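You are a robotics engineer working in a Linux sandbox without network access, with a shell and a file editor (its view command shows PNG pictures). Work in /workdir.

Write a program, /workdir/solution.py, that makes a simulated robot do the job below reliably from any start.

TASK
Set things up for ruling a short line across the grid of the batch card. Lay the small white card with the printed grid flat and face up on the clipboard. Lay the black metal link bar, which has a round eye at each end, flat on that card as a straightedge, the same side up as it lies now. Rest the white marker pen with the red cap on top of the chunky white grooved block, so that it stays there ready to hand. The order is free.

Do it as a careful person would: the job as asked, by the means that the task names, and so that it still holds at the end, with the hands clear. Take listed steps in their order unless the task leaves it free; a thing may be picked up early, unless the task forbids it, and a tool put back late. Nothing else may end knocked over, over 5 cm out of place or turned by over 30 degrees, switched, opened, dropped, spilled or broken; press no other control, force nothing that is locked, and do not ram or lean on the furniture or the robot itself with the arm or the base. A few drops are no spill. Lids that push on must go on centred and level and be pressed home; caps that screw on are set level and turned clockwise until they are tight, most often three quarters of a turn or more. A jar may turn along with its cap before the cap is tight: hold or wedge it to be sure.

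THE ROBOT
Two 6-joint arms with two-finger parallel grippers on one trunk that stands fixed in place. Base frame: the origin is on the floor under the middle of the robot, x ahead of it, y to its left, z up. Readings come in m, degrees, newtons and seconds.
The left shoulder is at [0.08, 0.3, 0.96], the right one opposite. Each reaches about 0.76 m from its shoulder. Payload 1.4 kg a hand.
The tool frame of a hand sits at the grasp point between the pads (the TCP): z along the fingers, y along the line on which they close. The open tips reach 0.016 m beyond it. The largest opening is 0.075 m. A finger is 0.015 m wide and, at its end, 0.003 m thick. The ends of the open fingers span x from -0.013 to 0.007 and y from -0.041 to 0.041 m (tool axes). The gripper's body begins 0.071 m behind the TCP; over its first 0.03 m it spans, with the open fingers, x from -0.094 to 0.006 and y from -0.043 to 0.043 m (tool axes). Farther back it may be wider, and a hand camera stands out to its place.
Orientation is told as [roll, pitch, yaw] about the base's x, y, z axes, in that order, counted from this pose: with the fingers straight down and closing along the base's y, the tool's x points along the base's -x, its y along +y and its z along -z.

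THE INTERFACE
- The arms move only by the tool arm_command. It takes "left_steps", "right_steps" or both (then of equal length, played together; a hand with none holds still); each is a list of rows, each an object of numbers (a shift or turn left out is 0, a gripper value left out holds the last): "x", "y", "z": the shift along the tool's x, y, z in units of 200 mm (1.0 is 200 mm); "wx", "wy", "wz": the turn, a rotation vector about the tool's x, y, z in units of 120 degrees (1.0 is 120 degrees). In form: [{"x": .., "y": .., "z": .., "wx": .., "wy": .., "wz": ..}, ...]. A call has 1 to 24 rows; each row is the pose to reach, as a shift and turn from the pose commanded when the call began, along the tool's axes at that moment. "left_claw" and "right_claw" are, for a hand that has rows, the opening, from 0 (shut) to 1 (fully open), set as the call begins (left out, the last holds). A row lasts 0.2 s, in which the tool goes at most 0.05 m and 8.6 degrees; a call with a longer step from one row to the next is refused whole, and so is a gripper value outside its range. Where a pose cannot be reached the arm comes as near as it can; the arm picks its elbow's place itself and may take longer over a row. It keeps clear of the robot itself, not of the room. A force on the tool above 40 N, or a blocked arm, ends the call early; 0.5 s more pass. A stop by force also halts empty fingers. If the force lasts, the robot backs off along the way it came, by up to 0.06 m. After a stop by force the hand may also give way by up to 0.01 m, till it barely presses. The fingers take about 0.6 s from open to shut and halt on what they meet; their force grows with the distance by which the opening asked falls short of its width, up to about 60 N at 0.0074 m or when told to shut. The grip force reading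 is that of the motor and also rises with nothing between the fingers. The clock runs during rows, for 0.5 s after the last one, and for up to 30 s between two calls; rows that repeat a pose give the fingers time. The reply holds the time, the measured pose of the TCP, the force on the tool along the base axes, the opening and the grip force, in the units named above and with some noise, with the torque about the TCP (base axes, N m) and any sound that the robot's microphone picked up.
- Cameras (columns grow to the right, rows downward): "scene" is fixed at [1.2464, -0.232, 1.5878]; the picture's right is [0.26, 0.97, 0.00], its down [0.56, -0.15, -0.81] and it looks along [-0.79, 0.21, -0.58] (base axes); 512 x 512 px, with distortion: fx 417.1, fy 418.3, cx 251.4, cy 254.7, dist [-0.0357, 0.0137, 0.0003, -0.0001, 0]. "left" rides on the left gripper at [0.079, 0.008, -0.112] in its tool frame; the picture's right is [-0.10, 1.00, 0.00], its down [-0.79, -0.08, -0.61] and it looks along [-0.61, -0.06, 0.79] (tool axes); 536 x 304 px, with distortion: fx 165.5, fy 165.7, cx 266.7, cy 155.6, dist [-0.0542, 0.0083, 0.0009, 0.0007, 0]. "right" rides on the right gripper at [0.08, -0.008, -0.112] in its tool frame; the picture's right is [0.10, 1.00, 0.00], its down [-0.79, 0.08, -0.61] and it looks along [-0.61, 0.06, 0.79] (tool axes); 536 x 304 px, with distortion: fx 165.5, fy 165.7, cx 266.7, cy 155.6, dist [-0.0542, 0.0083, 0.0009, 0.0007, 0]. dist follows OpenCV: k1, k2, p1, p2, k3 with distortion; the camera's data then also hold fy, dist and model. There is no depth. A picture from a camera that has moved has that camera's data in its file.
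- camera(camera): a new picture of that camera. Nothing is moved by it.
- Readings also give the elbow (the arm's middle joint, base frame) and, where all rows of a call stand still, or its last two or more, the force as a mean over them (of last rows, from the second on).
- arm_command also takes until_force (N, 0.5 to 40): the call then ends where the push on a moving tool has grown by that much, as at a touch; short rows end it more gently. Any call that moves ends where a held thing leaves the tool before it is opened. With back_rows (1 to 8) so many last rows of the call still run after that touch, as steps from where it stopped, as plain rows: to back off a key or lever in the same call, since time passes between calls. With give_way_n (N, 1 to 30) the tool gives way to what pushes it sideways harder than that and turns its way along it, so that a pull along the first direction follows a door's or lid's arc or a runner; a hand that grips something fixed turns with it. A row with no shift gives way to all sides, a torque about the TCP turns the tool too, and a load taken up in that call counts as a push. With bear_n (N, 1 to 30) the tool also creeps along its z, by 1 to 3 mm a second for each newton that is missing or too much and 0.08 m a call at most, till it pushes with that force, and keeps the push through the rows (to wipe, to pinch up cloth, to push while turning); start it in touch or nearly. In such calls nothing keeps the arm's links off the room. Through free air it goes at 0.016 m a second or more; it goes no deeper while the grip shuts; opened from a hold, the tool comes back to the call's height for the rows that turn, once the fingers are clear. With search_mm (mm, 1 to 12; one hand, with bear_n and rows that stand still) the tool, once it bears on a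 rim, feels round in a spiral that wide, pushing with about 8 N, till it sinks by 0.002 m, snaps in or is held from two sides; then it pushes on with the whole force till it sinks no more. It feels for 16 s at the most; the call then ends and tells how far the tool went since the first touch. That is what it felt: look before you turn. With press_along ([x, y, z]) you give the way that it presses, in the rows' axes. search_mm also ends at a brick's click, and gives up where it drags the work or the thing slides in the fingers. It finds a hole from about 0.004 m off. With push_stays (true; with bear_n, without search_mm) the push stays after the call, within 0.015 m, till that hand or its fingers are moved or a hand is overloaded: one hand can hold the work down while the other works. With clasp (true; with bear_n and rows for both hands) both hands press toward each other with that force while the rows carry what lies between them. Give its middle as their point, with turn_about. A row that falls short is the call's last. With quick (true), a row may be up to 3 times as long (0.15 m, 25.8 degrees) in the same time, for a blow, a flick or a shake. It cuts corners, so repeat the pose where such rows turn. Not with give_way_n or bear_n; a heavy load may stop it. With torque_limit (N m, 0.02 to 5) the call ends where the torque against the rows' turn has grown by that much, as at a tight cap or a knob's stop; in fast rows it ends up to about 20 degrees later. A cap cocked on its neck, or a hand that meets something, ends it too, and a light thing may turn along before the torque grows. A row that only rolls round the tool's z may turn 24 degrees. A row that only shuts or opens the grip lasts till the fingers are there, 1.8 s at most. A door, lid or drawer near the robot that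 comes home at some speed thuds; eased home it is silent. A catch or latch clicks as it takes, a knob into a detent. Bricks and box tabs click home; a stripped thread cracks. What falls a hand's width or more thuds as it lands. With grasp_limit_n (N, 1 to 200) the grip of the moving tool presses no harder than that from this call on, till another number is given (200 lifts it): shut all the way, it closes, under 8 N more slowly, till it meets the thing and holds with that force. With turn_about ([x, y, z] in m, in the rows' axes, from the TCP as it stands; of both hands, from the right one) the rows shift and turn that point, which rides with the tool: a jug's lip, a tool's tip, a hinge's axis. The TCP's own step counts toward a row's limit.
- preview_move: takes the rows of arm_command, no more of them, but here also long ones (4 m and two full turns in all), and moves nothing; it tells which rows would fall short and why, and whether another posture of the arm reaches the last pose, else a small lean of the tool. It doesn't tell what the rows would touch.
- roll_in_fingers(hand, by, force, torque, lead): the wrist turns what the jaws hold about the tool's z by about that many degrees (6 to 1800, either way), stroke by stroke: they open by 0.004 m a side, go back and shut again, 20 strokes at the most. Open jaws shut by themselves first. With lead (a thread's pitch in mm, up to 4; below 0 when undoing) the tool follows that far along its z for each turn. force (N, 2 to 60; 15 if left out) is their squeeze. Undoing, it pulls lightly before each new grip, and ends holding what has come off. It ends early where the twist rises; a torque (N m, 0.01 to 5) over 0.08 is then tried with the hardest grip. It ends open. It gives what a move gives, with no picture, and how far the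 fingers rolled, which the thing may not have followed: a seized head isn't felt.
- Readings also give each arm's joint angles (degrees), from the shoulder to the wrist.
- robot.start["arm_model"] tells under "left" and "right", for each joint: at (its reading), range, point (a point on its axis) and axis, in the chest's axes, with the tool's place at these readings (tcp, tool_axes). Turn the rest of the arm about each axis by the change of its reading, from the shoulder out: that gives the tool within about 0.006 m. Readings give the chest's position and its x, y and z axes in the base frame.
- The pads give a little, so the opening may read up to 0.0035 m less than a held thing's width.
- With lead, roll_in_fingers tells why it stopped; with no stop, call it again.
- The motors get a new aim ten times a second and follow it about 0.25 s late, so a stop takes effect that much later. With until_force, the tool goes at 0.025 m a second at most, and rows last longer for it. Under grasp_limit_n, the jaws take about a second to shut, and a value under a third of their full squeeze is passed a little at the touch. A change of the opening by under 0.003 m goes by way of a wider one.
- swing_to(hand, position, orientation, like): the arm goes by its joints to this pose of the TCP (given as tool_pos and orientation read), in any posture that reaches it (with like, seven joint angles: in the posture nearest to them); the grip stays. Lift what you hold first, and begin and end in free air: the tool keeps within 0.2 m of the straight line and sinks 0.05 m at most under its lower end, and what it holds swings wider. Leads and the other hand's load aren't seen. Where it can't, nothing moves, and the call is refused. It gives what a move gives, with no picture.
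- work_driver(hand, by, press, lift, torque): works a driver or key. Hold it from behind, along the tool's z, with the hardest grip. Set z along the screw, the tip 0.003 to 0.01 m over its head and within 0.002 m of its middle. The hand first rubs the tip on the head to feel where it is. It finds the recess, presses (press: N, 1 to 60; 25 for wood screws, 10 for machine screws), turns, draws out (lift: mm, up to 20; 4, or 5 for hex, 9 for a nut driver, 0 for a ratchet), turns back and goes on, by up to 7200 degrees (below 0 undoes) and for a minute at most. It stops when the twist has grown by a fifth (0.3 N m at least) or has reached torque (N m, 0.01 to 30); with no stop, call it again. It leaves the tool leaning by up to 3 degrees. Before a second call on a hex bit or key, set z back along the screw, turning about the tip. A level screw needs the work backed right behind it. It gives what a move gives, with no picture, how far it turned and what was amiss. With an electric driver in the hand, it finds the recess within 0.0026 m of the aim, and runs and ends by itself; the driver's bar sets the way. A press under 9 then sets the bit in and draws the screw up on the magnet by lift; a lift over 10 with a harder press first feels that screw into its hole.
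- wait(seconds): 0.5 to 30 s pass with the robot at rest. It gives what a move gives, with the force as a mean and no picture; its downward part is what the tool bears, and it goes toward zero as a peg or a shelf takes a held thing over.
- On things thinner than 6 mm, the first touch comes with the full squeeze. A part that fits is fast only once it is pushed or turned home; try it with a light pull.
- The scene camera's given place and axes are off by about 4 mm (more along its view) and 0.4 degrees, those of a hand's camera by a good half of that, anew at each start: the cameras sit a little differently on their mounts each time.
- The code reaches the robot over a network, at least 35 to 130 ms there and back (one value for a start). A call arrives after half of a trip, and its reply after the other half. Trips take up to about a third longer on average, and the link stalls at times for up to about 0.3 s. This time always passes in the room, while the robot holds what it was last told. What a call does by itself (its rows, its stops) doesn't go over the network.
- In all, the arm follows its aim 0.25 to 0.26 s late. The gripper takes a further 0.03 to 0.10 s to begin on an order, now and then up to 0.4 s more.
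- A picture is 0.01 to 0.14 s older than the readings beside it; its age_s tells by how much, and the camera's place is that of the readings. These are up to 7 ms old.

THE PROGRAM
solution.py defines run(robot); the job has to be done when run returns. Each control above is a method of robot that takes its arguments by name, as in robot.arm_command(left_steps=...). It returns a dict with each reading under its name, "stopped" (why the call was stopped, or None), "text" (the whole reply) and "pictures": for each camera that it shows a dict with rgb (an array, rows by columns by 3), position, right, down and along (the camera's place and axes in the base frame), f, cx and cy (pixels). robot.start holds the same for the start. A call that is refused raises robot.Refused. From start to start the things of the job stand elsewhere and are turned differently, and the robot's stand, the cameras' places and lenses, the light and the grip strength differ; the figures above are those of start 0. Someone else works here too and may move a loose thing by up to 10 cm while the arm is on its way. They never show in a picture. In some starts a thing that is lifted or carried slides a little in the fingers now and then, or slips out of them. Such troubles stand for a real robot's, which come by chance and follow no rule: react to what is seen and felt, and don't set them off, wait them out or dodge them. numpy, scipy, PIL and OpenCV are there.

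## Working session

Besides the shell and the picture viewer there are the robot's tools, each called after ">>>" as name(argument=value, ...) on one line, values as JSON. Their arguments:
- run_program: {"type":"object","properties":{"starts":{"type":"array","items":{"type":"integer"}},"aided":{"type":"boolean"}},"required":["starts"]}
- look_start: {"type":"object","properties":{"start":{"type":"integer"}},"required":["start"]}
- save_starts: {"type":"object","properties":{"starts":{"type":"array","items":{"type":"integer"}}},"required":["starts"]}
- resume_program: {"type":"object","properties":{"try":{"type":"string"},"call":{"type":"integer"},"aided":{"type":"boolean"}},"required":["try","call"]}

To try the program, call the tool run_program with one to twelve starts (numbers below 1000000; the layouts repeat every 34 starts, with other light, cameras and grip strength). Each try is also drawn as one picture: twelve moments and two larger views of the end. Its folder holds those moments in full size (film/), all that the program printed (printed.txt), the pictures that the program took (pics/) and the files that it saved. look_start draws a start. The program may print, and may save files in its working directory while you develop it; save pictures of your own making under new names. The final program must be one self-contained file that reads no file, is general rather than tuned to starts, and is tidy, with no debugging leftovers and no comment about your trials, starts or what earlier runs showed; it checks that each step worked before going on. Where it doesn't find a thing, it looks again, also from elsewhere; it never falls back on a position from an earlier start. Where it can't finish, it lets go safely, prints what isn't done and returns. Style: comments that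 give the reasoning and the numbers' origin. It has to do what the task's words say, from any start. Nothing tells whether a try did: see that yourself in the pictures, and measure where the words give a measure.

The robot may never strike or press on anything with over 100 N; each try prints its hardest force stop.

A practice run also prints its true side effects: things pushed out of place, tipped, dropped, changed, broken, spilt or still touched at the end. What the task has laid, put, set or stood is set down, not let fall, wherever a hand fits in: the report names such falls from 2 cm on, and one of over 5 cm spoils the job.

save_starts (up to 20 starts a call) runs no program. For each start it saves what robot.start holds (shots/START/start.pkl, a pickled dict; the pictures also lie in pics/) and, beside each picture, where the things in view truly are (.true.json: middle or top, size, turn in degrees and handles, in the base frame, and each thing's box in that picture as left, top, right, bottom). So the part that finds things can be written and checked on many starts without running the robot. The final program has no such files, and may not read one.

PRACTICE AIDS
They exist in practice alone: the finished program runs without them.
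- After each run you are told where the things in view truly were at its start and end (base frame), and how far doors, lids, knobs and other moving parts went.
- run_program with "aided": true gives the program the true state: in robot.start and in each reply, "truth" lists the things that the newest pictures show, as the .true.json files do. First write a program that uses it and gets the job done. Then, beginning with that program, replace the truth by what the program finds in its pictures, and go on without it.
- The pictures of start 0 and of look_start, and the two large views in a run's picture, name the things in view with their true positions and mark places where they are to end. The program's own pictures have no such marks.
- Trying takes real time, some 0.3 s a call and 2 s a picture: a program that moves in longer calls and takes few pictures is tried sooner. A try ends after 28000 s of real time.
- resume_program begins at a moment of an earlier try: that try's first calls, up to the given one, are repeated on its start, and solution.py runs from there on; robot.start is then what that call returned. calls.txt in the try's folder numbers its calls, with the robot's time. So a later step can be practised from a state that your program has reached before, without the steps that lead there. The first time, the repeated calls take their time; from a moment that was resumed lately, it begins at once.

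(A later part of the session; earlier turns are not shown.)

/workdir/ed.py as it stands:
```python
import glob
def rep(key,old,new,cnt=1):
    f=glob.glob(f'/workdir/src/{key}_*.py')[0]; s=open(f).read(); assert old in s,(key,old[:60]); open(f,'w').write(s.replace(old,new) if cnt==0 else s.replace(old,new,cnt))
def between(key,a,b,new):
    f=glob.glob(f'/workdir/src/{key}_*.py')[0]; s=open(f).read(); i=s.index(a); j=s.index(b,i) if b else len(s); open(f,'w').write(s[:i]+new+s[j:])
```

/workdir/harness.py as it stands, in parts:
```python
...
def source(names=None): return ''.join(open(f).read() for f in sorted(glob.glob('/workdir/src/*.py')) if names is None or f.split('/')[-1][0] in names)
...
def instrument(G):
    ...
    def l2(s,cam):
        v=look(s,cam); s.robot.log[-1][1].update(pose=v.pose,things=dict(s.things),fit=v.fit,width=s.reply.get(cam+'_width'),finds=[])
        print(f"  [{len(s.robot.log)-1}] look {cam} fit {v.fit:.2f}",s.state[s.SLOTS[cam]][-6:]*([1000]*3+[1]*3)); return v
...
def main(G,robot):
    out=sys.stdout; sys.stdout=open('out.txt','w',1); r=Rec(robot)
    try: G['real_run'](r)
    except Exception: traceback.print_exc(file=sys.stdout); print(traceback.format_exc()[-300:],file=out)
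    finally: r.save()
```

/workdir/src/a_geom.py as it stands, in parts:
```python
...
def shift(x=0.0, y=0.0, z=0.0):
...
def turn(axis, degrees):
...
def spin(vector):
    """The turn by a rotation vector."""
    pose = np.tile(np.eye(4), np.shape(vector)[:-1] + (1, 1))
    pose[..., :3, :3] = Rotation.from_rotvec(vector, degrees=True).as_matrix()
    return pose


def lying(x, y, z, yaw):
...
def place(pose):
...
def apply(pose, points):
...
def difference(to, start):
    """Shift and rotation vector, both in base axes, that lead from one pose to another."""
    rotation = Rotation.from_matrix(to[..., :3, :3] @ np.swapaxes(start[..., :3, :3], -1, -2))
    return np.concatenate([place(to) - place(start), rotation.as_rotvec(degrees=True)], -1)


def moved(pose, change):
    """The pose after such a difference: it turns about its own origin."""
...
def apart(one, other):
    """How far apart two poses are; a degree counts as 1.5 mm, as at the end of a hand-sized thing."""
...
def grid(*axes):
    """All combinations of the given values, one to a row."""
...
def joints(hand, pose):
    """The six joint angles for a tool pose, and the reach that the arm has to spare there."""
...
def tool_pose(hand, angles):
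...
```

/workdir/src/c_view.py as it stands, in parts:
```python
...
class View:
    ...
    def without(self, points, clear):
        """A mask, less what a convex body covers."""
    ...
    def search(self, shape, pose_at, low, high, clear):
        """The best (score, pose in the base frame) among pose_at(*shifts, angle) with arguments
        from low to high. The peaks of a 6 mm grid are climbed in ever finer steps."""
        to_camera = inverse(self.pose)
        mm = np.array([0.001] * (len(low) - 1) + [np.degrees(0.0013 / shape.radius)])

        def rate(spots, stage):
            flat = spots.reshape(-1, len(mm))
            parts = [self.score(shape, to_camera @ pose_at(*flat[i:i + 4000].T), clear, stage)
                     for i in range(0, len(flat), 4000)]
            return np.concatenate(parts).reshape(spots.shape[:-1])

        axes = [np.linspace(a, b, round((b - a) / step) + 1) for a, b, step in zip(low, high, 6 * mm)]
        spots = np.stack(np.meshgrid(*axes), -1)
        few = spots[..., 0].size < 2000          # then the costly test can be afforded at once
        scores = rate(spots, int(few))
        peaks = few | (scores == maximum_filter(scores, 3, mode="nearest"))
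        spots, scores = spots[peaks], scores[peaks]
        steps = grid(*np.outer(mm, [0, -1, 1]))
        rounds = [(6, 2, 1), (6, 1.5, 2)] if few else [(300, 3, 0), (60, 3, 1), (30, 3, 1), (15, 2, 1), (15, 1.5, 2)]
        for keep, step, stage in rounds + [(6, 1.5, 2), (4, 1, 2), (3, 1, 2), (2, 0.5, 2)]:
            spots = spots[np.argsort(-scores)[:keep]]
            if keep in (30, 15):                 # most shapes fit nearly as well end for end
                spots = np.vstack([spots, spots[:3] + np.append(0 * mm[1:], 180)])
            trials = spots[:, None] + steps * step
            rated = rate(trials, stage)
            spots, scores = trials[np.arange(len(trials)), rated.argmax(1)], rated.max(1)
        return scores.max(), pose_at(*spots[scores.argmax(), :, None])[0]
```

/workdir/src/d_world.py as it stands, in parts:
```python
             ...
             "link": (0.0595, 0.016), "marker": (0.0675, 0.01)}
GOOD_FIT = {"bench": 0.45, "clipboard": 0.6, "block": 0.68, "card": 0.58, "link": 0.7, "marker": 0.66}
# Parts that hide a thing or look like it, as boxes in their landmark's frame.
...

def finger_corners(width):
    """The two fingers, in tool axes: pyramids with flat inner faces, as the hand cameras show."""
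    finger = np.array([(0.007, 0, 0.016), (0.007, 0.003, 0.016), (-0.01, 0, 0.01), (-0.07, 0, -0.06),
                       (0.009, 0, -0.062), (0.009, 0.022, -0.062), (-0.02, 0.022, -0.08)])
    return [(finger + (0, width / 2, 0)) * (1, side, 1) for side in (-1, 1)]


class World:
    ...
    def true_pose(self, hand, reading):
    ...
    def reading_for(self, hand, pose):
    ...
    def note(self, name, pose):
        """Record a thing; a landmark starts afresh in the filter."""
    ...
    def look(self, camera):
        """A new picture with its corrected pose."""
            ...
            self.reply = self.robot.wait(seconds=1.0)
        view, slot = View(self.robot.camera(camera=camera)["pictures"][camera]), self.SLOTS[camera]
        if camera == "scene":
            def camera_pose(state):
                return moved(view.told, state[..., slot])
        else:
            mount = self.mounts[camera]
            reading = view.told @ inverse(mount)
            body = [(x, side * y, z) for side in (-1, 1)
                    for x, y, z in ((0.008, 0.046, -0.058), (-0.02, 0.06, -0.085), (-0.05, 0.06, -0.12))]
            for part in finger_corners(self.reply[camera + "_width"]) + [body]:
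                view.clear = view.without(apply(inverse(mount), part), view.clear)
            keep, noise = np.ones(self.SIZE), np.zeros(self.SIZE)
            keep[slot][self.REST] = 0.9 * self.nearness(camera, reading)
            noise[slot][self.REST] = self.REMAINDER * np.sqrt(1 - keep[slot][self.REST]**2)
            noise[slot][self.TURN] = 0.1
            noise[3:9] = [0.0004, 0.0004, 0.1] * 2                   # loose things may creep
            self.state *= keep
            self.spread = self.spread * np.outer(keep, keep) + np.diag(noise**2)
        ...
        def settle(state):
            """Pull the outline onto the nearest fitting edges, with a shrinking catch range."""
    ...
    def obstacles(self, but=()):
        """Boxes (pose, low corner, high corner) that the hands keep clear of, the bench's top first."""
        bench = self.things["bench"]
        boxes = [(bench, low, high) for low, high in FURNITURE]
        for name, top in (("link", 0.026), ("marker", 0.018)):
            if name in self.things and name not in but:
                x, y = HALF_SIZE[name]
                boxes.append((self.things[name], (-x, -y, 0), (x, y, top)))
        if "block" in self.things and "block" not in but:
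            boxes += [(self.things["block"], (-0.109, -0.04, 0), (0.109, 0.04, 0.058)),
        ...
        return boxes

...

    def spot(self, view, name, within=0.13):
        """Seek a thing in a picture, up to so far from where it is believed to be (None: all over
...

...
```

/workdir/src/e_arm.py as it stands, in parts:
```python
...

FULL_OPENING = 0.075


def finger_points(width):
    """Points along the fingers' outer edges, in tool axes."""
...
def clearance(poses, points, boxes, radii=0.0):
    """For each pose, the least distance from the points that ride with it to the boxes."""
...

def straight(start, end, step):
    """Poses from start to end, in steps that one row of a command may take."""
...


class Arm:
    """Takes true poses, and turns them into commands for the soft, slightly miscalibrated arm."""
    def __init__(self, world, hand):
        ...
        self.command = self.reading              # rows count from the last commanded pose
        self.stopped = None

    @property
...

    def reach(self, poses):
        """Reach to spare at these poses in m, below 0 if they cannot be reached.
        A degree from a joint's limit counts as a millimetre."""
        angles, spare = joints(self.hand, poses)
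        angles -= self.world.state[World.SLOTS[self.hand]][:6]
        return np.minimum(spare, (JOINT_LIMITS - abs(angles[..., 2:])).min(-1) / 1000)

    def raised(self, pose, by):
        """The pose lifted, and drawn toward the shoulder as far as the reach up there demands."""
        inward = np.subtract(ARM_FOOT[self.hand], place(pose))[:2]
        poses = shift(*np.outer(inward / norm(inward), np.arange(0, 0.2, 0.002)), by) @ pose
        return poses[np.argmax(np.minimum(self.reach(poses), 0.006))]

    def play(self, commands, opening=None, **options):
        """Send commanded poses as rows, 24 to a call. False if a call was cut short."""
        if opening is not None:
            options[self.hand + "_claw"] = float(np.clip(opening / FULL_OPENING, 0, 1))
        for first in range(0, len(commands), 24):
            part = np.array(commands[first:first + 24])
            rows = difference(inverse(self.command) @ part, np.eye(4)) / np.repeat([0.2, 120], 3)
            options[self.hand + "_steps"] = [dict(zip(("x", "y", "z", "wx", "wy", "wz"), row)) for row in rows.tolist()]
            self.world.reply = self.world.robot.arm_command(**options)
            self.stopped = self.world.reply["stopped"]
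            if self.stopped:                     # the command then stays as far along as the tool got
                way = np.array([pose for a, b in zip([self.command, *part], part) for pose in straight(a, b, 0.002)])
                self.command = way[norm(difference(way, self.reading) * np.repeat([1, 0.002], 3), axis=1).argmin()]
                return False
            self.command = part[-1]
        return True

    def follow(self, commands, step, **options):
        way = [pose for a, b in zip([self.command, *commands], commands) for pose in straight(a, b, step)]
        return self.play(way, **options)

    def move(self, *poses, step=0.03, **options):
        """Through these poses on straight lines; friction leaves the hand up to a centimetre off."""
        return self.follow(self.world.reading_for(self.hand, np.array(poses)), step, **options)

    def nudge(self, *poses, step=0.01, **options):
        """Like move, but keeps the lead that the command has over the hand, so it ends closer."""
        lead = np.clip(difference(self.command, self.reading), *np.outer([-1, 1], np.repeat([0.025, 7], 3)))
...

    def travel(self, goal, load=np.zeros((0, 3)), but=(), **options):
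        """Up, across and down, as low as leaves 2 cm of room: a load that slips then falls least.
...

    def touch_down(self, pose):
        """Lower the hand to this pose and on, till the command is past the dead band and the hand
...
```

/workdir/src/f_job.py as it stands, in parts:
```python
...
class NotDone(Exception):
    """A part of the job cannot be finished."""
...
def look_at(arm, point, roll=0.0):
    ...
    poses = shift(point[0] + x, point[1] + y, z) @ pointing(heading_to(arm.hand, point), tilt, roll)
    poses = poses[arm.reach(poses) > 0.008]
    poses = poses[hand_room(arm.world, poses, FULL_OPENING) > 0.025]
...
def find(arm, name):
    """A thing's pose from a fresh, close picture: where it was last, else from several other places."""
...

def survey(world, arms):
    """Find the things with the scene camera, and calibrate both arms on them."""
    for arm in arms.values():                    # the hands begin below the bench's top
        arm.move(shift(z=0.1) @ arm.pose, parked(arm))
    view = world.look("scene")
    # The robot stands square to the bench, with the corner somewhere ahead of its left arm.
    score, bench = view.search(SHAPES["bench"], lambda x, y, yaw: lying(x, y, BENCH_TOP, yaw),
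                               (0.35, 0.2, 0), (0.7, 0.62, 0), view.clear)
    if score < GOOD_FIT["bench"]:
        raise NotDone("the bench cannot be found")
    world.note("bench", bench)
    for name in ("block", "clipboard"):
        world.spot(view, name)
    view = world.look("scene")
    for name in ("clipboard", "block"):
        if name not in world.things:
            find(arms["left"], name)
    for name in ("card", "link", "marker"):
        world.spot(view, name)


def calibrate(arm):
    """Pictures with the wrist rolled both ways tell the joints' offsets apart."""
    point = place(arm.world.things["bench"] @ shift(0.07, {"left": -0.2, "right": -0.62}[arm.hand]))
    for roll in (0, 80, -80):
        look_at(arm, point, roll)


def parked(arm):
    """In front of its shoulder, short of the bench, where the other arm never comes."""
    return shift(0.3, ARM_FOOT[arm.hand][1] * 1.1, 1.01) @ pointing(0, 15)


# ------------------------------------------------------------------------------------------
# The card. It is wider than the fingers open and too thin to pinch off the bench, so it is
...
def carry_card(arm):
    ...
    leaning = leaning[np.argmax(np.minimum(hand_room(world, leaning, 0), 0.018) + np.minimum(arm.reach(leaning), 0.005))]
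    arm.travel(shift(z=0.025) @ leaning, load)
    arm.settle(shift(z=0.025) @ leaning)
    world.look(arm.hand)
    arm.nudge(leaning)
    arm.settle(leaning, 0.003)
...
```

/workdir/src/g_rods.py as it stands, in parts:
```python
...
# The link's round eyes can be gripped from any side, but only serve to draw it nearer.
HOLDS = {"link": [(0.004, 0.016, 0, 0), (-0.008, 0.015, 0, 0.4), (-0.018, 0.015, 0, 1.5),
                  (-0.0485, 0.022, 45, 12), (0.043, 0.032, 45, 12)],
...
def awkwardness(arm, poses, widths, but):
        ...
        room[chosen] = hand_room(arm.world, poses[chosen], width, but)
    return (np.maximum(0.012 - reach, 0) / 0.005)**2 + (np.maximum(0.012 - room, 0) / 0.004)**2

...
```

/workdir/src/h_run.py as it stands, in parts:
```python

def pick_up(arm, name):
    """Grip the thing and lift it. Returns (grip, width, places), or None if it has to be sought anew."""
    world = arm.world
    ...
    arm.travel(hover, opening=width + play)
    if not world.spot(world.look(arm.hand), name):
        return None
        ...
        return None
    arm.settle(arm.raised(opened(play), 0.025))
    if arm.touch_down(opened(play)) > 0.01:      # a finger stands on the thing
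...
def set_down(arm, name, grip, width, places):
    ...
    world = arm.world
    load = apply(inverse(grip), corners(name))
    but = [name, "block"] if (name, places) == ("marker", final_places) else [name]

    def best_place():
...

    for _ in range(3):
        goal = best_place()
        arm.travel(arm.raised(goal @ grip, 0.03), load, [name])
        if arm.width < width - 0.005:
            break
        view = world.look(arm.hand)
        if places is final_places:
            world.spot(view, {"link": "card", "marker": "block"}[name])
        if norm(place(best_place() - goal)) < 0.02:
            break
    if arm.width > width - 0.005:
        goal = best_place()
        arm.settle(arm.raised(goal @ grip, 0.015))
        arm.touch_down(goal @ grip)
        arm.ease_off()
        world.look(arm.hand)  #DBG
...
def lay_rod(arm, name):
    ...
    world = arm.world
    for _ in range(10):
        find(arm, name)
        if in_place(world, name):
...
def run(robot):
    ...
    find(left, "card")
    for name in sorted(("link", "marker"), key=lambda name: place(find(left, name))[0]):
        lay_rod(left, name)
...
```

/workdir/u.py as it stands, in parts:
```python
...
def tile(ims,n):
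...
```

View /workdir/v/a.png

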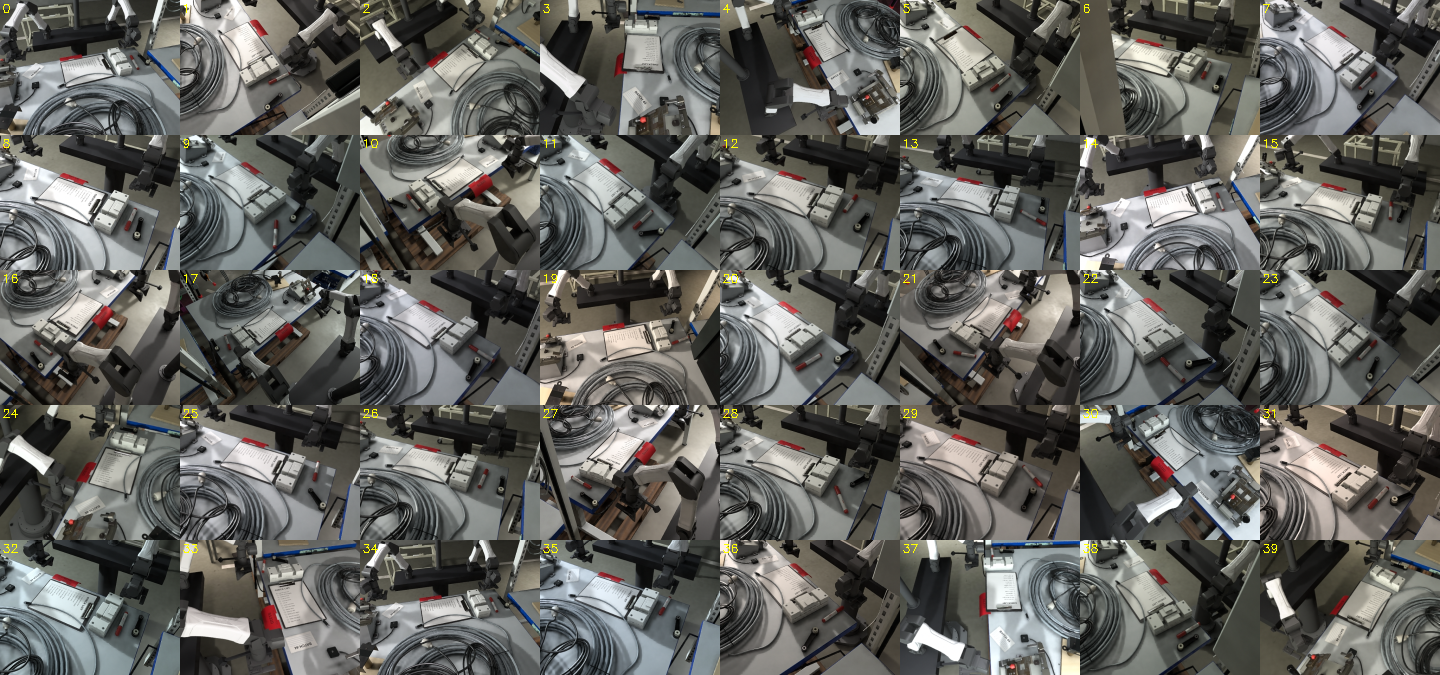

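```bash
cd /workdir && python3 -c "import scipy,numpy;print(scipy.__version__,numpy.__version__)"; cat > e4.py <<'E'
from ed import *
rep('a','''    pose = np.tile(np.eye(4), np.shape(vector)[:-1] + (1, 1))
    pose[..., :3, :3] = Rotation.from_rotvec(vector, degrees=True).as_matrix()
    return pose
''','''    poses = np.tile(np.eye(4), (np.size(vector) // 3, 1, 1))
    poses[:, :3, :3] = Rotation.from_rotvec(np.reshape(vector, (-1, 3)), degrees=True).as_matrix()
    return poses.reshape(np.shape(vector)[:-1] + (4, 4))
''')
rep('a','''    rotation = Rotation.from_matrix(to[..., :3, :3] @ np.swapaxes(start[..., :3, :3], -1, -2))
    return np.concatenate([place(to) - place(start), rotation.as_rotvec(degrees=True)], -1)
''','''    way, rotation = place(to) - place(start), to[..., :3, :3] @ np.swapaxes(start[..., :3, :3], -1, -2)
    vector = Rotation.from_matrix(rotation.reshape(-1, 3, 3)).as_rotvec(degrees=True)
    return np.concatenate([way, vector.reshape(way.shape)], -1)
''')
rep('c',"rounds = [(6, 2, 1), (6, 1.5, 2)] if few else [(300, 3, 0), (60, 3, 1), (30, 3, 1), (15, 2, 1), (15, 1.5, 2)]",
"""rounds = ([(20, 3, 1), (10, 2, 1), (8, 1.5, 2)] if few else
                  [(300, 3, 0), (60, 3, 1), (30, 3, 1), (15, 2, 1), (15, 1.5, 2)])""")
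between('e','def straight(','class Arm','''def fine_way(poses):
    """The straight lines from each pose to the next, in steps of 3 mm or 2 degrees."""
    way = [poses[0]]
    for start, end in zip(poses, poses[1:]):
        count = int(apart(end, start) / 0.003) + 1
        way.extend(moved(start, np.outer(np.arange(1, count + 1) / count, difference(end, start))))
    return np.array(way)


''')
between('e','    def reach(','    def move(','''    def reach(self, poses):
        """Reach to spare at these poses in m, below 0 if they cannot be reached, be it by the arm
        as it is or as its controller takes it to be. A degree from a joint's limit counts as 2 mm."""
        angles, spare = joints(self.hand, np.stack([poses, self.world.reading_for(self.hand, poses)]))
        return np.minimum(spare, (JOINT_LIMITS - abs(angles[..., 2:])).min(-1) / 500).min(0)

    def raised(self, pose, by):
        """The pose lifted, and drawn toward the shoulder as far as the reach up there demands."""
        inward = np.subtract(ARM_FOOT[self.hand], place(pose))[:2]
        poses = shift(*np.outer(inward / norm(inward), np.arange(0, 0.2, 0.002)), by) @ pose
        spare = joints(self.hand, np.stack([poses, self.world.reading_for(self.hand, poses)]))[1].min(0)
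        return poses[np.argmax(np.minimum(spare, min(0.006 + by / 5, STEADY_REACH)))]

    def play(self, commands, opening=None, **options):
        """Send commanded poses as rows, 24 to a call. False if a call was cut short."""
        if opening is not None:
            options[self.hand + "_claw"] = float(np.clip(opening / FULL_OPENING, 0, 1))
        for first in range(0, len(commands), 24):
            part = np.array(commands[first:first + 24])
            rows = difference(inverse(self.command) @ part, np.eye(4)) / np.repeat([0.2, 120], 3)
            options[self.hand + "_steps"] = [dict(zip(("x", "y", "z", "wx", "wy", "wz"), row)) for row in rows.tolist()]
            self.world.reply = self.world.robot.arm_command(**options)
            if self.world.reply["stopped"]:
                # The reply tells where a stop leaves the command: at the tool, or beside it on the way.
                way = fine_way([self.command, *part])
                at_tool = "the measured one" in self.world.reply["text"]
                self.command = self.reading if at_tool else way[apart(way, self.reading).argmin()]
                return False
            self.command = part[-1]
        return True

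    def follow(self, commands, step, **options):
        """Through these commanded poses at up to step metres a row, starting and ending gently."""
        way = fine_way([self.command, *commands])
        changes, angles = difference(way[1:], way[:-1]), joints(self.hand, way)[0]
        # Near full stretch a few mm are many degrees at the elbow, and what the joints are off
        # from their readings changes fast. The hand strays by centimetres if that is hurried.
        offsets = joints(self.hand, self.world.true_pose(self.hand, way))[0] - angles
        rows = np.cumsum(np.max([norm(changes[:, :3], axis=1) / step, norm(changes[:, 3:], axis=1) / min(8.0, 500 * step),
                                 abs(np.diff(angles[:, 2])) / 8, abs(np.diff(offsets, axis=0)).max(1) / 0.8], 0) + 1e-9)
        count = int(rows[-1]) + 1
        speeds = np.convolve(np.ones(count), np.ones(min(count, 5)))         # the arm sways once in five rows
        reached = np.interp(np.cumsum(speeds) / speeds.sum() * rows[-1], np.r_[0, rows], np.arange(len(way)))
        index = np.minimum(reached.astype(int), len(changes) - 1)
        return self.play(moved(way[index], changes[index] * (reached - index)[:, None]), **options)

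''')
rep('e','        self.stopped = None\n','')
rep('e','FULL_OPENING = 0.075\n','FULL_OPENING = 0.075\nSTEADY_REACH = 0.02                  # with less reach to spare the arm begins to wobble\n')
between('e','    def travel(','    def touch_down','''    def travel(self, goal, but=(), **options):
        """Up, across and down, as low as leaves 2.5 cm of room: a load that slips then falls least.
        The way across is straight in the joints, so all of it can be reached."""
        boxes, ways = self.world.obstacles(but), []
        points = np.vstack([finger_points(self.width), finger_points(options.get("opening", self.width)),
                            *self.world.loads.get(self.hand, [])])
        for height in BENCH_TOP + np.arange(0.04, 0.18, 0.015):
            ends = np.array([self.raised(pose, max(0, height - place(pose)[2])) for pose in (self.pose, goal)])
            angles = joints(self.hand, self.world.reading_for(self.hand, ends))[0]
            way = self.world.true_pose(self.hand, tool_pose(self.hand, np.linspace(*angles, 24)))
            room = min(clearance(way, points, boxes).min(),
                       clearance(way, HAND_BALLS[:, :3], boxes, HAND_BALLS[:, 3]).min())
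            ways.append((min(room, 0.025) - height / 100, way))
        return self.move(*max(ways, key=lambda option: option[0])[1], goal, step=0.04, **options)

''')
rep('f','poses = poses[arm.reach(poses) > 0.008]','poses = poses[arm.reach(poses) > STEADY_REACH]')
rep('f','''    arm.travel(shift(z=0.025) @ leaning, load)
    arm.settle(shift(z=0.025) @ leaning)
    world.look(arm.hand)
''','''    world.loads[arm.hand] = load
    arm.travel(arm.raised(leaning, 0.025))
    world.look(arm.hand)
    del world.loads[arm.hand]
''')
rep('d','''    def spot(self, view''','''    def spot_held(self, view, hand, name, grip):
        """How far the held thing sits from its planned place in the fingers, along its own length.
        It may also have tipped about the line between the pads, 10 mm beyond the TCP."""
        tool = view.pose @ inverse(self.mounts[hand])
        pads = tool @ shift(z=0.01)
        score, pose = view.search(SHAPES[name], lambda x, y, z, tip: pads @ turn("y", tip) @ inverse(grip @ shift(z=0.01)) @ shift(x, y, z),
                                  (-0.03, 0, -0.006, -32), (0.03, 0, 0.006, 32), view.clear)
        print("      held", name, round(score, 2), place(grip @ shift(z=0.01) - inverse(pose) @ pads) * 1000, np.degrees(np.arcsin(pose[2, 0])).round())  #DBG
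        if score < GOOD_FIT[name] - 0.2:
            return 0.0
        self.loads[hand] = apply(inverse(tool) @ pose, body(name))
        return place(grip @ shift(z=0.01) - inverse(pose) @ pads)[0]

    def spot(self, view''')
rep('d','''def finger_corners''','''def body(name):
    """Points all over the box that holds the link or the marker."""
    x, y = HALF_SIZE[name]
    return grid(np.linspace(-x, x, 7), [-y, y], [0, HEIGHT[name]])


def finger_corners''')
rep('d','GOOD_FIT = {','HEIGHT = {"link": 0.026, "marker": 0.018}\nGOOD_FIT = {')
rep('d','for name, top in (("link", 0.026), ("marker", 0.018)):','for name, top in HEIGHT.items():')
rep('d','''            body = [(x, side''','''            palm = [(x, side''')
rep('d','+ [body]:','+ [palm]:')
rep('g','[(0.004, 0.016, 0, 0), (-0.008, 0.015, 0, 0.4), (-0.018, 0.015, 0, 1.5),','[(0.006, 0.0195, 0, 0), (-0.008, 0.0183, 0, 0.4), (-0.018, 0.0173, 0, 1.5),')
rep('g','np.maximum(0.012 - reach, 0) / 0.005','np.maximum(STEADY_REACH - reach, 0) / 0.008')
rep('h','def pick_up(arm, name):','def pick_up(arm, name, insist):')
between('h','    if not world.spot(world.look(arm.hand), name):','    arm.settle(arm.raised(opened','''    # Glare can hide the thing from just this angle; if it keeps turning up here, the fingers will tell.
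    seen = any(world.spot(world.look(camera), name) for camera in (arm.hand, "scene"))
    if not (seen or insist) or apart(world.things[name], thing) > 0.018:
        return None
''')
between('h','    load = apply(inverse(grip)','    but = [name','    world.loads[arm.hand] = apply(inverse(grip), body(name))\n')
between('h','    for _ in range(3):\n        goal','    if arm.width > width - 0.005:','''    for _ in range(3):
        goal = best_place()
        arm.travel(arm.raised(goal @ grip, 0.035), [name])
        if arm.width < width - 0.005:
            break
        view = world.look(arm.hand)
        grip = shift(-world.spot_held(view, arm.hand, name, grip)) @ grip
        view.clear = view.without(apply(inverse(world.mounts[arm.hand]), world.loads[arm.hand]), view.clear)
        if places is final_places:
            support = {"link": "card", "marker": "block"}[name]
            world.spot(view, support, 0) or world.spot(world.look("scene"), support)
        if apart(best_place(), goal) < 0.03:
            break
    del world.loads[arm.hand]
''')
rep('h','''    for _ in range(10):
        find(arm, name)''','''    for attempt in range(10):
        find(arm, name)''')
rep('h','pick_up(arm, name)\n','pick_up(arm, name, insist=attempt > 1)\n')
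rep('h','''    for name in sorted(("link", "marker"), key=lambda name: place(find(left, name))[0]):''','''    for name in sorted(("link", "marker"), key=lambda name: place(world.things[name] if name in world.things else find(left, name))[0]):''')
between('f','def survey(','def calibrate','''def survey(world, arms):
    """Find the bench and what lies on it. The scene camera stands anywhere in the room, so an
    arm may be in its way: it looks again once the arms are parked, and then the hands look."""
    def views():
        yield world.look("scene")
        for arm in arms.values():                # the hands begin below the bench's top
            arm.move(shift(z=0.1) @ arm.pose, parked(arm))
        yield world.look("scene")
        for hand in arms:
            if "bench" not in world.things:
                yield world.look(hand)

    for view in views():
        if "bench" not in world.things:
            # The robot stands square to the bench, with the corner somewhere ahead of its left arm.
            score, bench = view.search(SHAPES["bench"], lambda x, y, yaw: lying(x, y, BENCH_TOP, yaw),
                                       (0.35, 0.2, 0), (0.7, 0.62, 0), view.clear)
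            if score < GOOD_FIT["bench"]:
                continue
            world.note("bench", bench)
        for name in ("block", "clipboard"):
            if name not in world.things:
                world.spot(view, name)
    if "bench" not in world.things:
        raise NotDone("the bench cannot be found")
    for name in ("block", "clipboard"):
        if name not in world.things:
            find(arms["left"], name)
    view = world.look("scene")
    for name in ("card", "link", "marker"):
        world.spot(view, name)


''')
E
python3 e4.py; sed -i 's/s.robot.log\[-1\]\[1\]\[.finds.\].append((name,sc,p))/v.entry["finds"].append((name,sc,p))/; s/v=look(s,cam); s.robot.log/v=look(s,cam); v.entry=s.robot.log[-1][1]; s.robot.log/; s/print(traceback.format_exc()\[-300:\],file=out)/print(traceback.format_exc()[-120:],file=out)/' harness.py; python3 -c "
import harness; exec(harness.source())"
```

```text
1.16.1 2.3.5
```

>>> run_program(starts=[8,2,3,7,9,10], aided=true)

```text
start 8: the program ran to its end; ended at 401 s after 237 calls; force stops 3, the hardest at 49 N; side effects: none; picture: runs/016_start8/film.png
truly, at the start (base frame, m): index card middle [0.575, -0.338, 0.901], turned 32.0 degrees; clipboard middle [0.636, -0.013, 0.91], turned 2.0 degrees; link arm middle [0.653, 0.348, 0.907], turned 5.0 degrees; marker pen middle [0.62, 0.3, 0.909], turned 0.0 degrees; white nest block middle [0.633, 0.212, 0.935], turned -2.0 degrees; near fixture clamp middle [0.587, -0.537, 1.013], turned to 31.0 degrees (shut 0.0, open 95.0); black link arm bush middle [0.696, 0.352, 0.92], slid to 0.0 (shut 0.0, open 0.01); near fixture swing stop middle [0.72, -0.413, 1.043], turned to -90.0 degrees (shut -90.0, open 0.0); red tag middle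 [0.493, -0.095, 0.879], turned 0.0 degrees; sensor lead middle [0.781, -0.5, 0.931]; thin grey lead middle [0.794, 0.127, 0.906]
truly, at the end (base frame, m): index card middle [0.596, 0.005, 0.906], turned -22.0 degrees; clipboard middle [0.634, -0.014, 0.91], turned 2.0 degrees; link arm middle [0.603, 0.004, 0.914], turned -20.0 degrees; marker pen middle [0.647, 0.191, 0.969], turned -1.0 degrees; white nest block middle [0.633, 0.212, 0.935], turned -2.0 degrees; red tag middle [0.493, -0.095, 0.879], turned 0.0 degrees; near fixture clamp middle [0.587, -0.537, 1.013], turned to 31.0 degrees (shut 0.0, open 95.0); near fixture swing stop middle [0.72, -0.413, 1.043], turned to -90.0 degrees (shut -90.0, open 0.0)
truly, parts that move: near fixture clamp turns from 0 (shut) to 95 (open) degrees: 31 at the start, 31 to 31 on the way, 31 at the end; black link arm bush slides from 0 (shut) to 10 (open) mm: 0 at the start, 0 to 0 on the way, 0 at the end; near fixture swing stop turns from -90 (shut) to 0 (open) degrees: -90 at the start, -90 to -90 on the way, -90 at the end

start 2: the program ran to its end; ended at 637 s after 430 calls; force stops 0; side effects: none; picture: runs/016_start2/film.png
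truly, at the start (base frame, m): index card middle [0.606, -0.314, 0.901], turned 168.0 degrees; clipboard middle [0.636, -0.013, 0.91], turned 2.0 degrees; link arm middle [0.732, 0.357, 0.907], turned -155.0 degrees; marker pen middle [0.563, 0.312, 0.909], turned -176.0 degrees; white nest block middle [0.645, 0.204, 0.935], turned 0.0 degrees; red tag middle [0.493, -0.095, 0.879], turned 0.0 degrees; black link arm bush middle [0.693, 0.339, 0.92], slid to 0.0 (shut 0.0, open 0.01); near fixture clamp middle [0.587, -0.537, 1.013], turned to 31.0 degrees (shut 0.0, open 95.0); round sensor connector middle [0.735, -0.195, 0.907], turned 9.0 degrees; near fixture swing stop middle [0.72, -0.413, 1.043], turned to -90.0 degrees (shut -90.0, open 0.0); thin grey lead middle [0.794, 0.115, 0.906]; sensor lead middle [0.781, -0.5, 0.931]
truly, at the end (base frame, m): index card middle [0.616, 0.004, 0.906], turned 160.0 degrees; clipboard middle [0.632, -0.015, 0.91], turned 2.0 degrees; link arm middle [0.606, 0.003, 0.914], turned 161.0 degrees; marker pen middle [0.64, 0.181, 0.969], turned 180.0 degrees; white nest block middle [0.645, 0.204, 0.935], turned 0.0 degrees; red tag middle [0.493, -0.095, 0.879], turned 0.0 degrees; near fixture clamp middle [0.587, -0.537, 1.013], turned to 31.0 degrees (shut 0.0, open 95.0); black link arm bush middle [0.565, 0.017, 0.927], slid to 0.0 (shut 0.0, open 0.01); near fixture swing stop middle [0.72, -0.413, 1.043], turned to -90.0 degrees (shut -90.0, open 0.0)
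truly, parts that move: black link arm bush slides from 0 (shut) to 10 (open) mm: 0 at the start, 0 to 0 on the way, 0 at the end; near fixture clamp turns from 0 (shut) to 95 (open) degrees: 31 at the start, 31 to 31 on the way, 31 at the end; near fixture swing stop turns from -90 (shut) to 0 (open) degrees: -90 at the start, -90 to -90 on the way, -90 at the end

start 3: the program ran to its end; ended at 309 s after 174 calls; force stops 0; side effects: marker on the floor; marker was dropped, not set down; picture: runs/016_start3/film.png
truly, at the start (base frame, m): index card middle [0.521, -0.278, 0.901], turned -53.0 degrees; clipboard middle [0.555, 0.046, 0.91], turned 179.0 degrees; link arm middle [0.627, 0.421, 0.907], turned 175.0 degrees; marker pen middle [0.507, 0.397, 0.909], turned -88.0 degrees; white nest block middle [0.542, 0.268, 0.935], turned -180.0 degrees; near fixture clamp middle [0.537, -0.487, 1.013], turned to 31.0 degrees (shut 0.0, open 95.0); black link arm bush middle [0.584, 0.425, 0.92], slid to 0.0 (shut 0.0, open 0.01); red tag middle [0.443, -0.045, 0.879], turned 0.0 degrees; near fixture swing stop middle [0.67, -0.363, 1.043], turned to -90.0 degrees (shut -90.0, open 0.0); sensor lead middle [0.731, -0.45, 0.931]; purple nutrunner bit middle [0.496, -0.8, 0.889], turned to 0.0 degrees (shut 0.0, open 360.0)
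truly, at the end (base frame, m): index card middle [0.529, 0.088, 0.907], turned -28.0 degrees; clipboard middle [0.551, 0.044, 0.91], turned 180.0 degrees; link arm middle [0.627, 0.421, 0.907], turned 175.0 degrees; white nest block middle [0.542, 0.268, 0.935], turned -180.0 degrees; thin grey lead middle [0.747, 0.16, 0.906]; black link arm bush middle [0.584, 0.425, 0.92], slid to 0.0 (shut 0.0, open 0.01); near fixture clamp middle [0.537, -0.487, 1.013], turned to 31.0 degrees (shut 0.0, open 95.0); red tag middle [0.443, -0.045, 0.879], turned 0.0 degrees; near fixture swing stop middle [0.67, -0.363, 1.043], turned to -90.0 degrees (shut -90.0, open 0.0); small cable coil middle [1.005, 0.098, 0.964], turned 0.0 degrees; round sensor connector middle [0.685, -0.156, 0.907], turned 3.0 degrees; white plug middle [0.836, -0.109, 0.951], turned -5.0 degrees
truly, parts that move: near fixture clamp turns from 0 (shut) to 95 (open) degrees: 31 at the start, 31 to 31 on the way, 31 at the end; black link arm bush slides from 0 (shut) to 10 (open) mm: 0 at the start, 0 to 0 on the way, 0 at the end; near fixture swing stop turns from -90 (shut) to 0 (open) degrees: -90 at the start, -90 to -90 on the way, -90 at the end; purple nutrunner bit turns from 0 (shut) to 360 (open) degrees: 0 at the start, 0 to 0 on the way, 0 at the end
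.py", line 932, in find
    raise NotDone(f"the {name} cannot be found")
<run_path>.NotDone: the marker cannot be found

start 7: the program ran to its end; ended at 667 s after 430 calls; force stops 0; side effects: none; picture: runs/016_start7/film.png
truly, at the start (base frame, m): index card middle [0.567, -0.384, 0.901], turned -160.0 degrees; clipboard middle [0.615, -0.003, 0.91], turned 1.0 degrees; link arm middle [0.726, 0.373, 0.907], turned -175.0 degrees; marker pen middle [0.637, 0.313, 0.909], turned -179.0 degrees; white nest block middle [0.634, 0.239, 0.935], turned 5.0 degrees; near fixture clamp middle [0.587, -0.537, 1.013], turned to 31.0 degrees (shut 0.0, open 95.0); black link arm bush middle [0.683, 0.369, 0.92], slid to 0.0 (shut 0.0, open 0.01); near fixture swing stop middle [0.72, -0.413, 1.043], turned to -90.0 degrees (shut -90.0, open 0.0); red tag middle [0.493, -0.095, 0.879], turned 0.0 degrees; purple nutrunner bit middle [0.546, -0.85, 0.889], turned to 0.0 degrees (shut 0.0, open 360.0); sensor lead middle [0.781, -0.5, 0.931]; thin grey lead middle [0.791, 0.12, 0.906]
truly, at the end (base frame, m): index card middle [0.563, 0.025, 0.907], turned 171.0 degrees; clipboard middle [0.604, -0.004, 0.91], turned 2.0 degrees; link arm middle [0.599, 0.02, 0.915], turned 172.0 degrees; marker pen middle [0.634, 0.214, 0.969], turned -176.0 degrees; white nest block middle [0.634, 0.239, 0.935], turned 5.0 degrees; black link arm bush middle [0.557, 0.026, 0.928], slid to 0.0 (shut 0.0, open 0.01); red tag middle [0.493, -0.095, 0.879], turned 0.0 degrees; thin grey lead middle [0.784, 0.117, 0.906]; round sensor connector middle [0.709, -0.19, 0.907], turned 6.0 degrees; white plug middle [0.886, -0.159, 0.951], turned -5.0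 degrees; near fixture clamp middle [0.587, -0.537, 1.013], turned to 31.0 degrees (shut 0.0, open 95.0); near fixture swing stop middle [0.72, -0.413, 1.043], turned to -90.0 degrees (shut -90.0, open 0.0)
truly, parts that move: near fixture clamp turns from 0 (shut) to 95 (open) degrees: 31 at the start, 31 to 31 on the way, 31 at the end; black link arm bush slides from 0 (shut) to 10 (open) mm: 0 at the start, 0 to 0 on the way, 0 at the end; near fixture swing stop turns from -90 (shut) to 0 (open) degrees: -90 at the start, -90 to -90 on the way, -90 at the end; purple nutrunner bit turns from 0 (shut) to 360 (open) degrees: 0 at the start, 0 to 0 on the way, 0 at the end
 1312, in lay_rod
    raise NotDone(f"the {name} is not in its place")
<run_path>.NotDone: the link is not in its place

start 9: the program ran to its end; ended at 259 s after 160 calls; force stops 0; side effects: none; picture: runs/016_start9/film.png
truly, at the start (base frame, m): index card middle [0.578, -0.349, 0.901], turned 47.0 degrees; clipboard middle [0.636, -0.013, 0.91], turned 2.0 degrees; link arm middle [0.562, 0.357, 0.907], turned 11.0 degrees; marker pen middle [0.717, 0.363, 0.909], turned -138.0 degrees; white nest block middle [0.647, 0.223, 0.935], turned -1.0 degrees; black link arm bush middle [0.604, 0.366, 0.92], slid to 0.0 (shut 0.0, open 0.01); near fixture clamp middle [0.587, -0.537, 1.013], turned to 31.0 degrees (shut 0.0, open 95.0); near fixture swing stop middle [0.72, -0.413, 1.043], turned to -90.0 degrees (shut -90.0, open 0.0); red tag middle [0.493, -0.095, 0.879], turned 0.0 degrees; purple nutrunner bit middle [0.546, -0.85, 0.889], turned to 0.0 degrees (shut 0.0, open 360.0); sensor lead middle [0.781, -0.5, 0.931]; thin grey lead middle [0.794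, 0.124, 0.906]
truly, at the end (base frame, m): index card middle [0.604, 0.004, 0.906], turned 134.0 degrees; clipboard middle [0.632, -0.016, 0.91], turned 1.0 degrees; link arm middle [0.609, 0.003, 0.914], turned -47.0 degrees; marker pen middle [0.636, 0.203, 0.969], turned 179.0 degrees; white nest block middle [0.647, 0.223, 0.935], turned -1.0 degrees; red tag middle [0.493, -0.095, 0.879], turned 0.0 degrees; near fixture clamp middle [0.587, -0.537, 1.013], turned to 31.0 degrees (shut 0.0, open 95.0); near fixture swing stop middle [0.72, -0.413, 1.043], turned to -90.0 degrees (shut -90.0, open 0.0)
truly, parts that move: black link arm bush slides from 0 (shut) to 10 (open) mm: 0 at the start, 0 to 0 on the way, 0 at the end; near fixture clamp turns from 0 (shut) to 95 (open) degrees: 31 at the start, 31 to 31 on the way, 31 at the end; near fixture swing stop turns from -90 (shut) to 0 (open) degrees: -90 at the start, -90 to -90 on the way, -90 at the end; purple nutrunner bit turns from 0 (shut) to 360 (open) degrees: 0 at the start, 0 to 0 on the way, 0 at the end

start 10: the program ran to its end; ended at 286 s after 184 calls; force stops 0; side effects: none; picture: runs/016_start10/film.png
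truly, at the start (base frame, m): index card middle [0.588, -0.237, 0.901], turned 88.0 degrees; clipboard middle [0.636, 0.038, 0.91], turned 2.0 degrees; link arm middle [0.672, 0.422, 0.907], turned 27.0 degrees; marker pen middle [0.62, 0.35, 0.909], turned 0.0 degrees; white nest block middle [0.597, 0.283, 0.935], turned 180.0 degrees; red tag middle [0.493, -0.045, 0.879], turned 0.0 degrees; near fixture clamp middle [0.587, -0.487, 1.013], turned to 31.0 degrees (shut 0.0, open 95.0); near fixture swing stop middle [0.72, -0.363, 1.043], turned to -90.0 degrees (shut -90.0, open 0.0); round sensor connector middle [0.732, -0.126, 0.911], turned 7.0 degrees; sensor lead middle [0.781, -0.45, 0.931]; black link arm bush middle [0.711, 0.441, 0.92], slid to 0.0 (shut 0.0, open 0.01)
truly, at the end (base frame, m): index card middle [0.602, 0.074, 0.906], turned 155.0 degrees; clipboard middle [0.632, 0.033, 0.91], turned 3.0 degrees; link arm middle [0.615, 0.069, 0.914], turned -24.0 degrees; marker pen middle [0.597, 0.302, 0.969], turned -1.0 degrees; white nest block middle [0.597, 0.283, 0.935], turned 180.0 degrees; near fixture clamp middle [0.587, -0.487, 1.013], turned to 31.0 degrees (shut 0.0, open 95.0); red tag middle [0.493, -0.045, 0.879], turned 0.0 degrees; near fixture swing stop middle [0.72, -0.363, 1.043], turned to -90.0 degrees (shut -90.0, open 0.0)
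truly, parts that move: near fixture clamp turns from 0 (shut) to 95 (open) degrees: 31 at the start, 31 to 31 on the way, 31 at the end; near fixture swing stop turns from -90 (shut) to 0 (open) degrees: -90 at the start, -90 to -90 on the way, -90 at the end; black link arm bush slides from 0 (shut) to 10 (open) mm: 0 at the start, 0 to 0 on the way, 0 at the end
```

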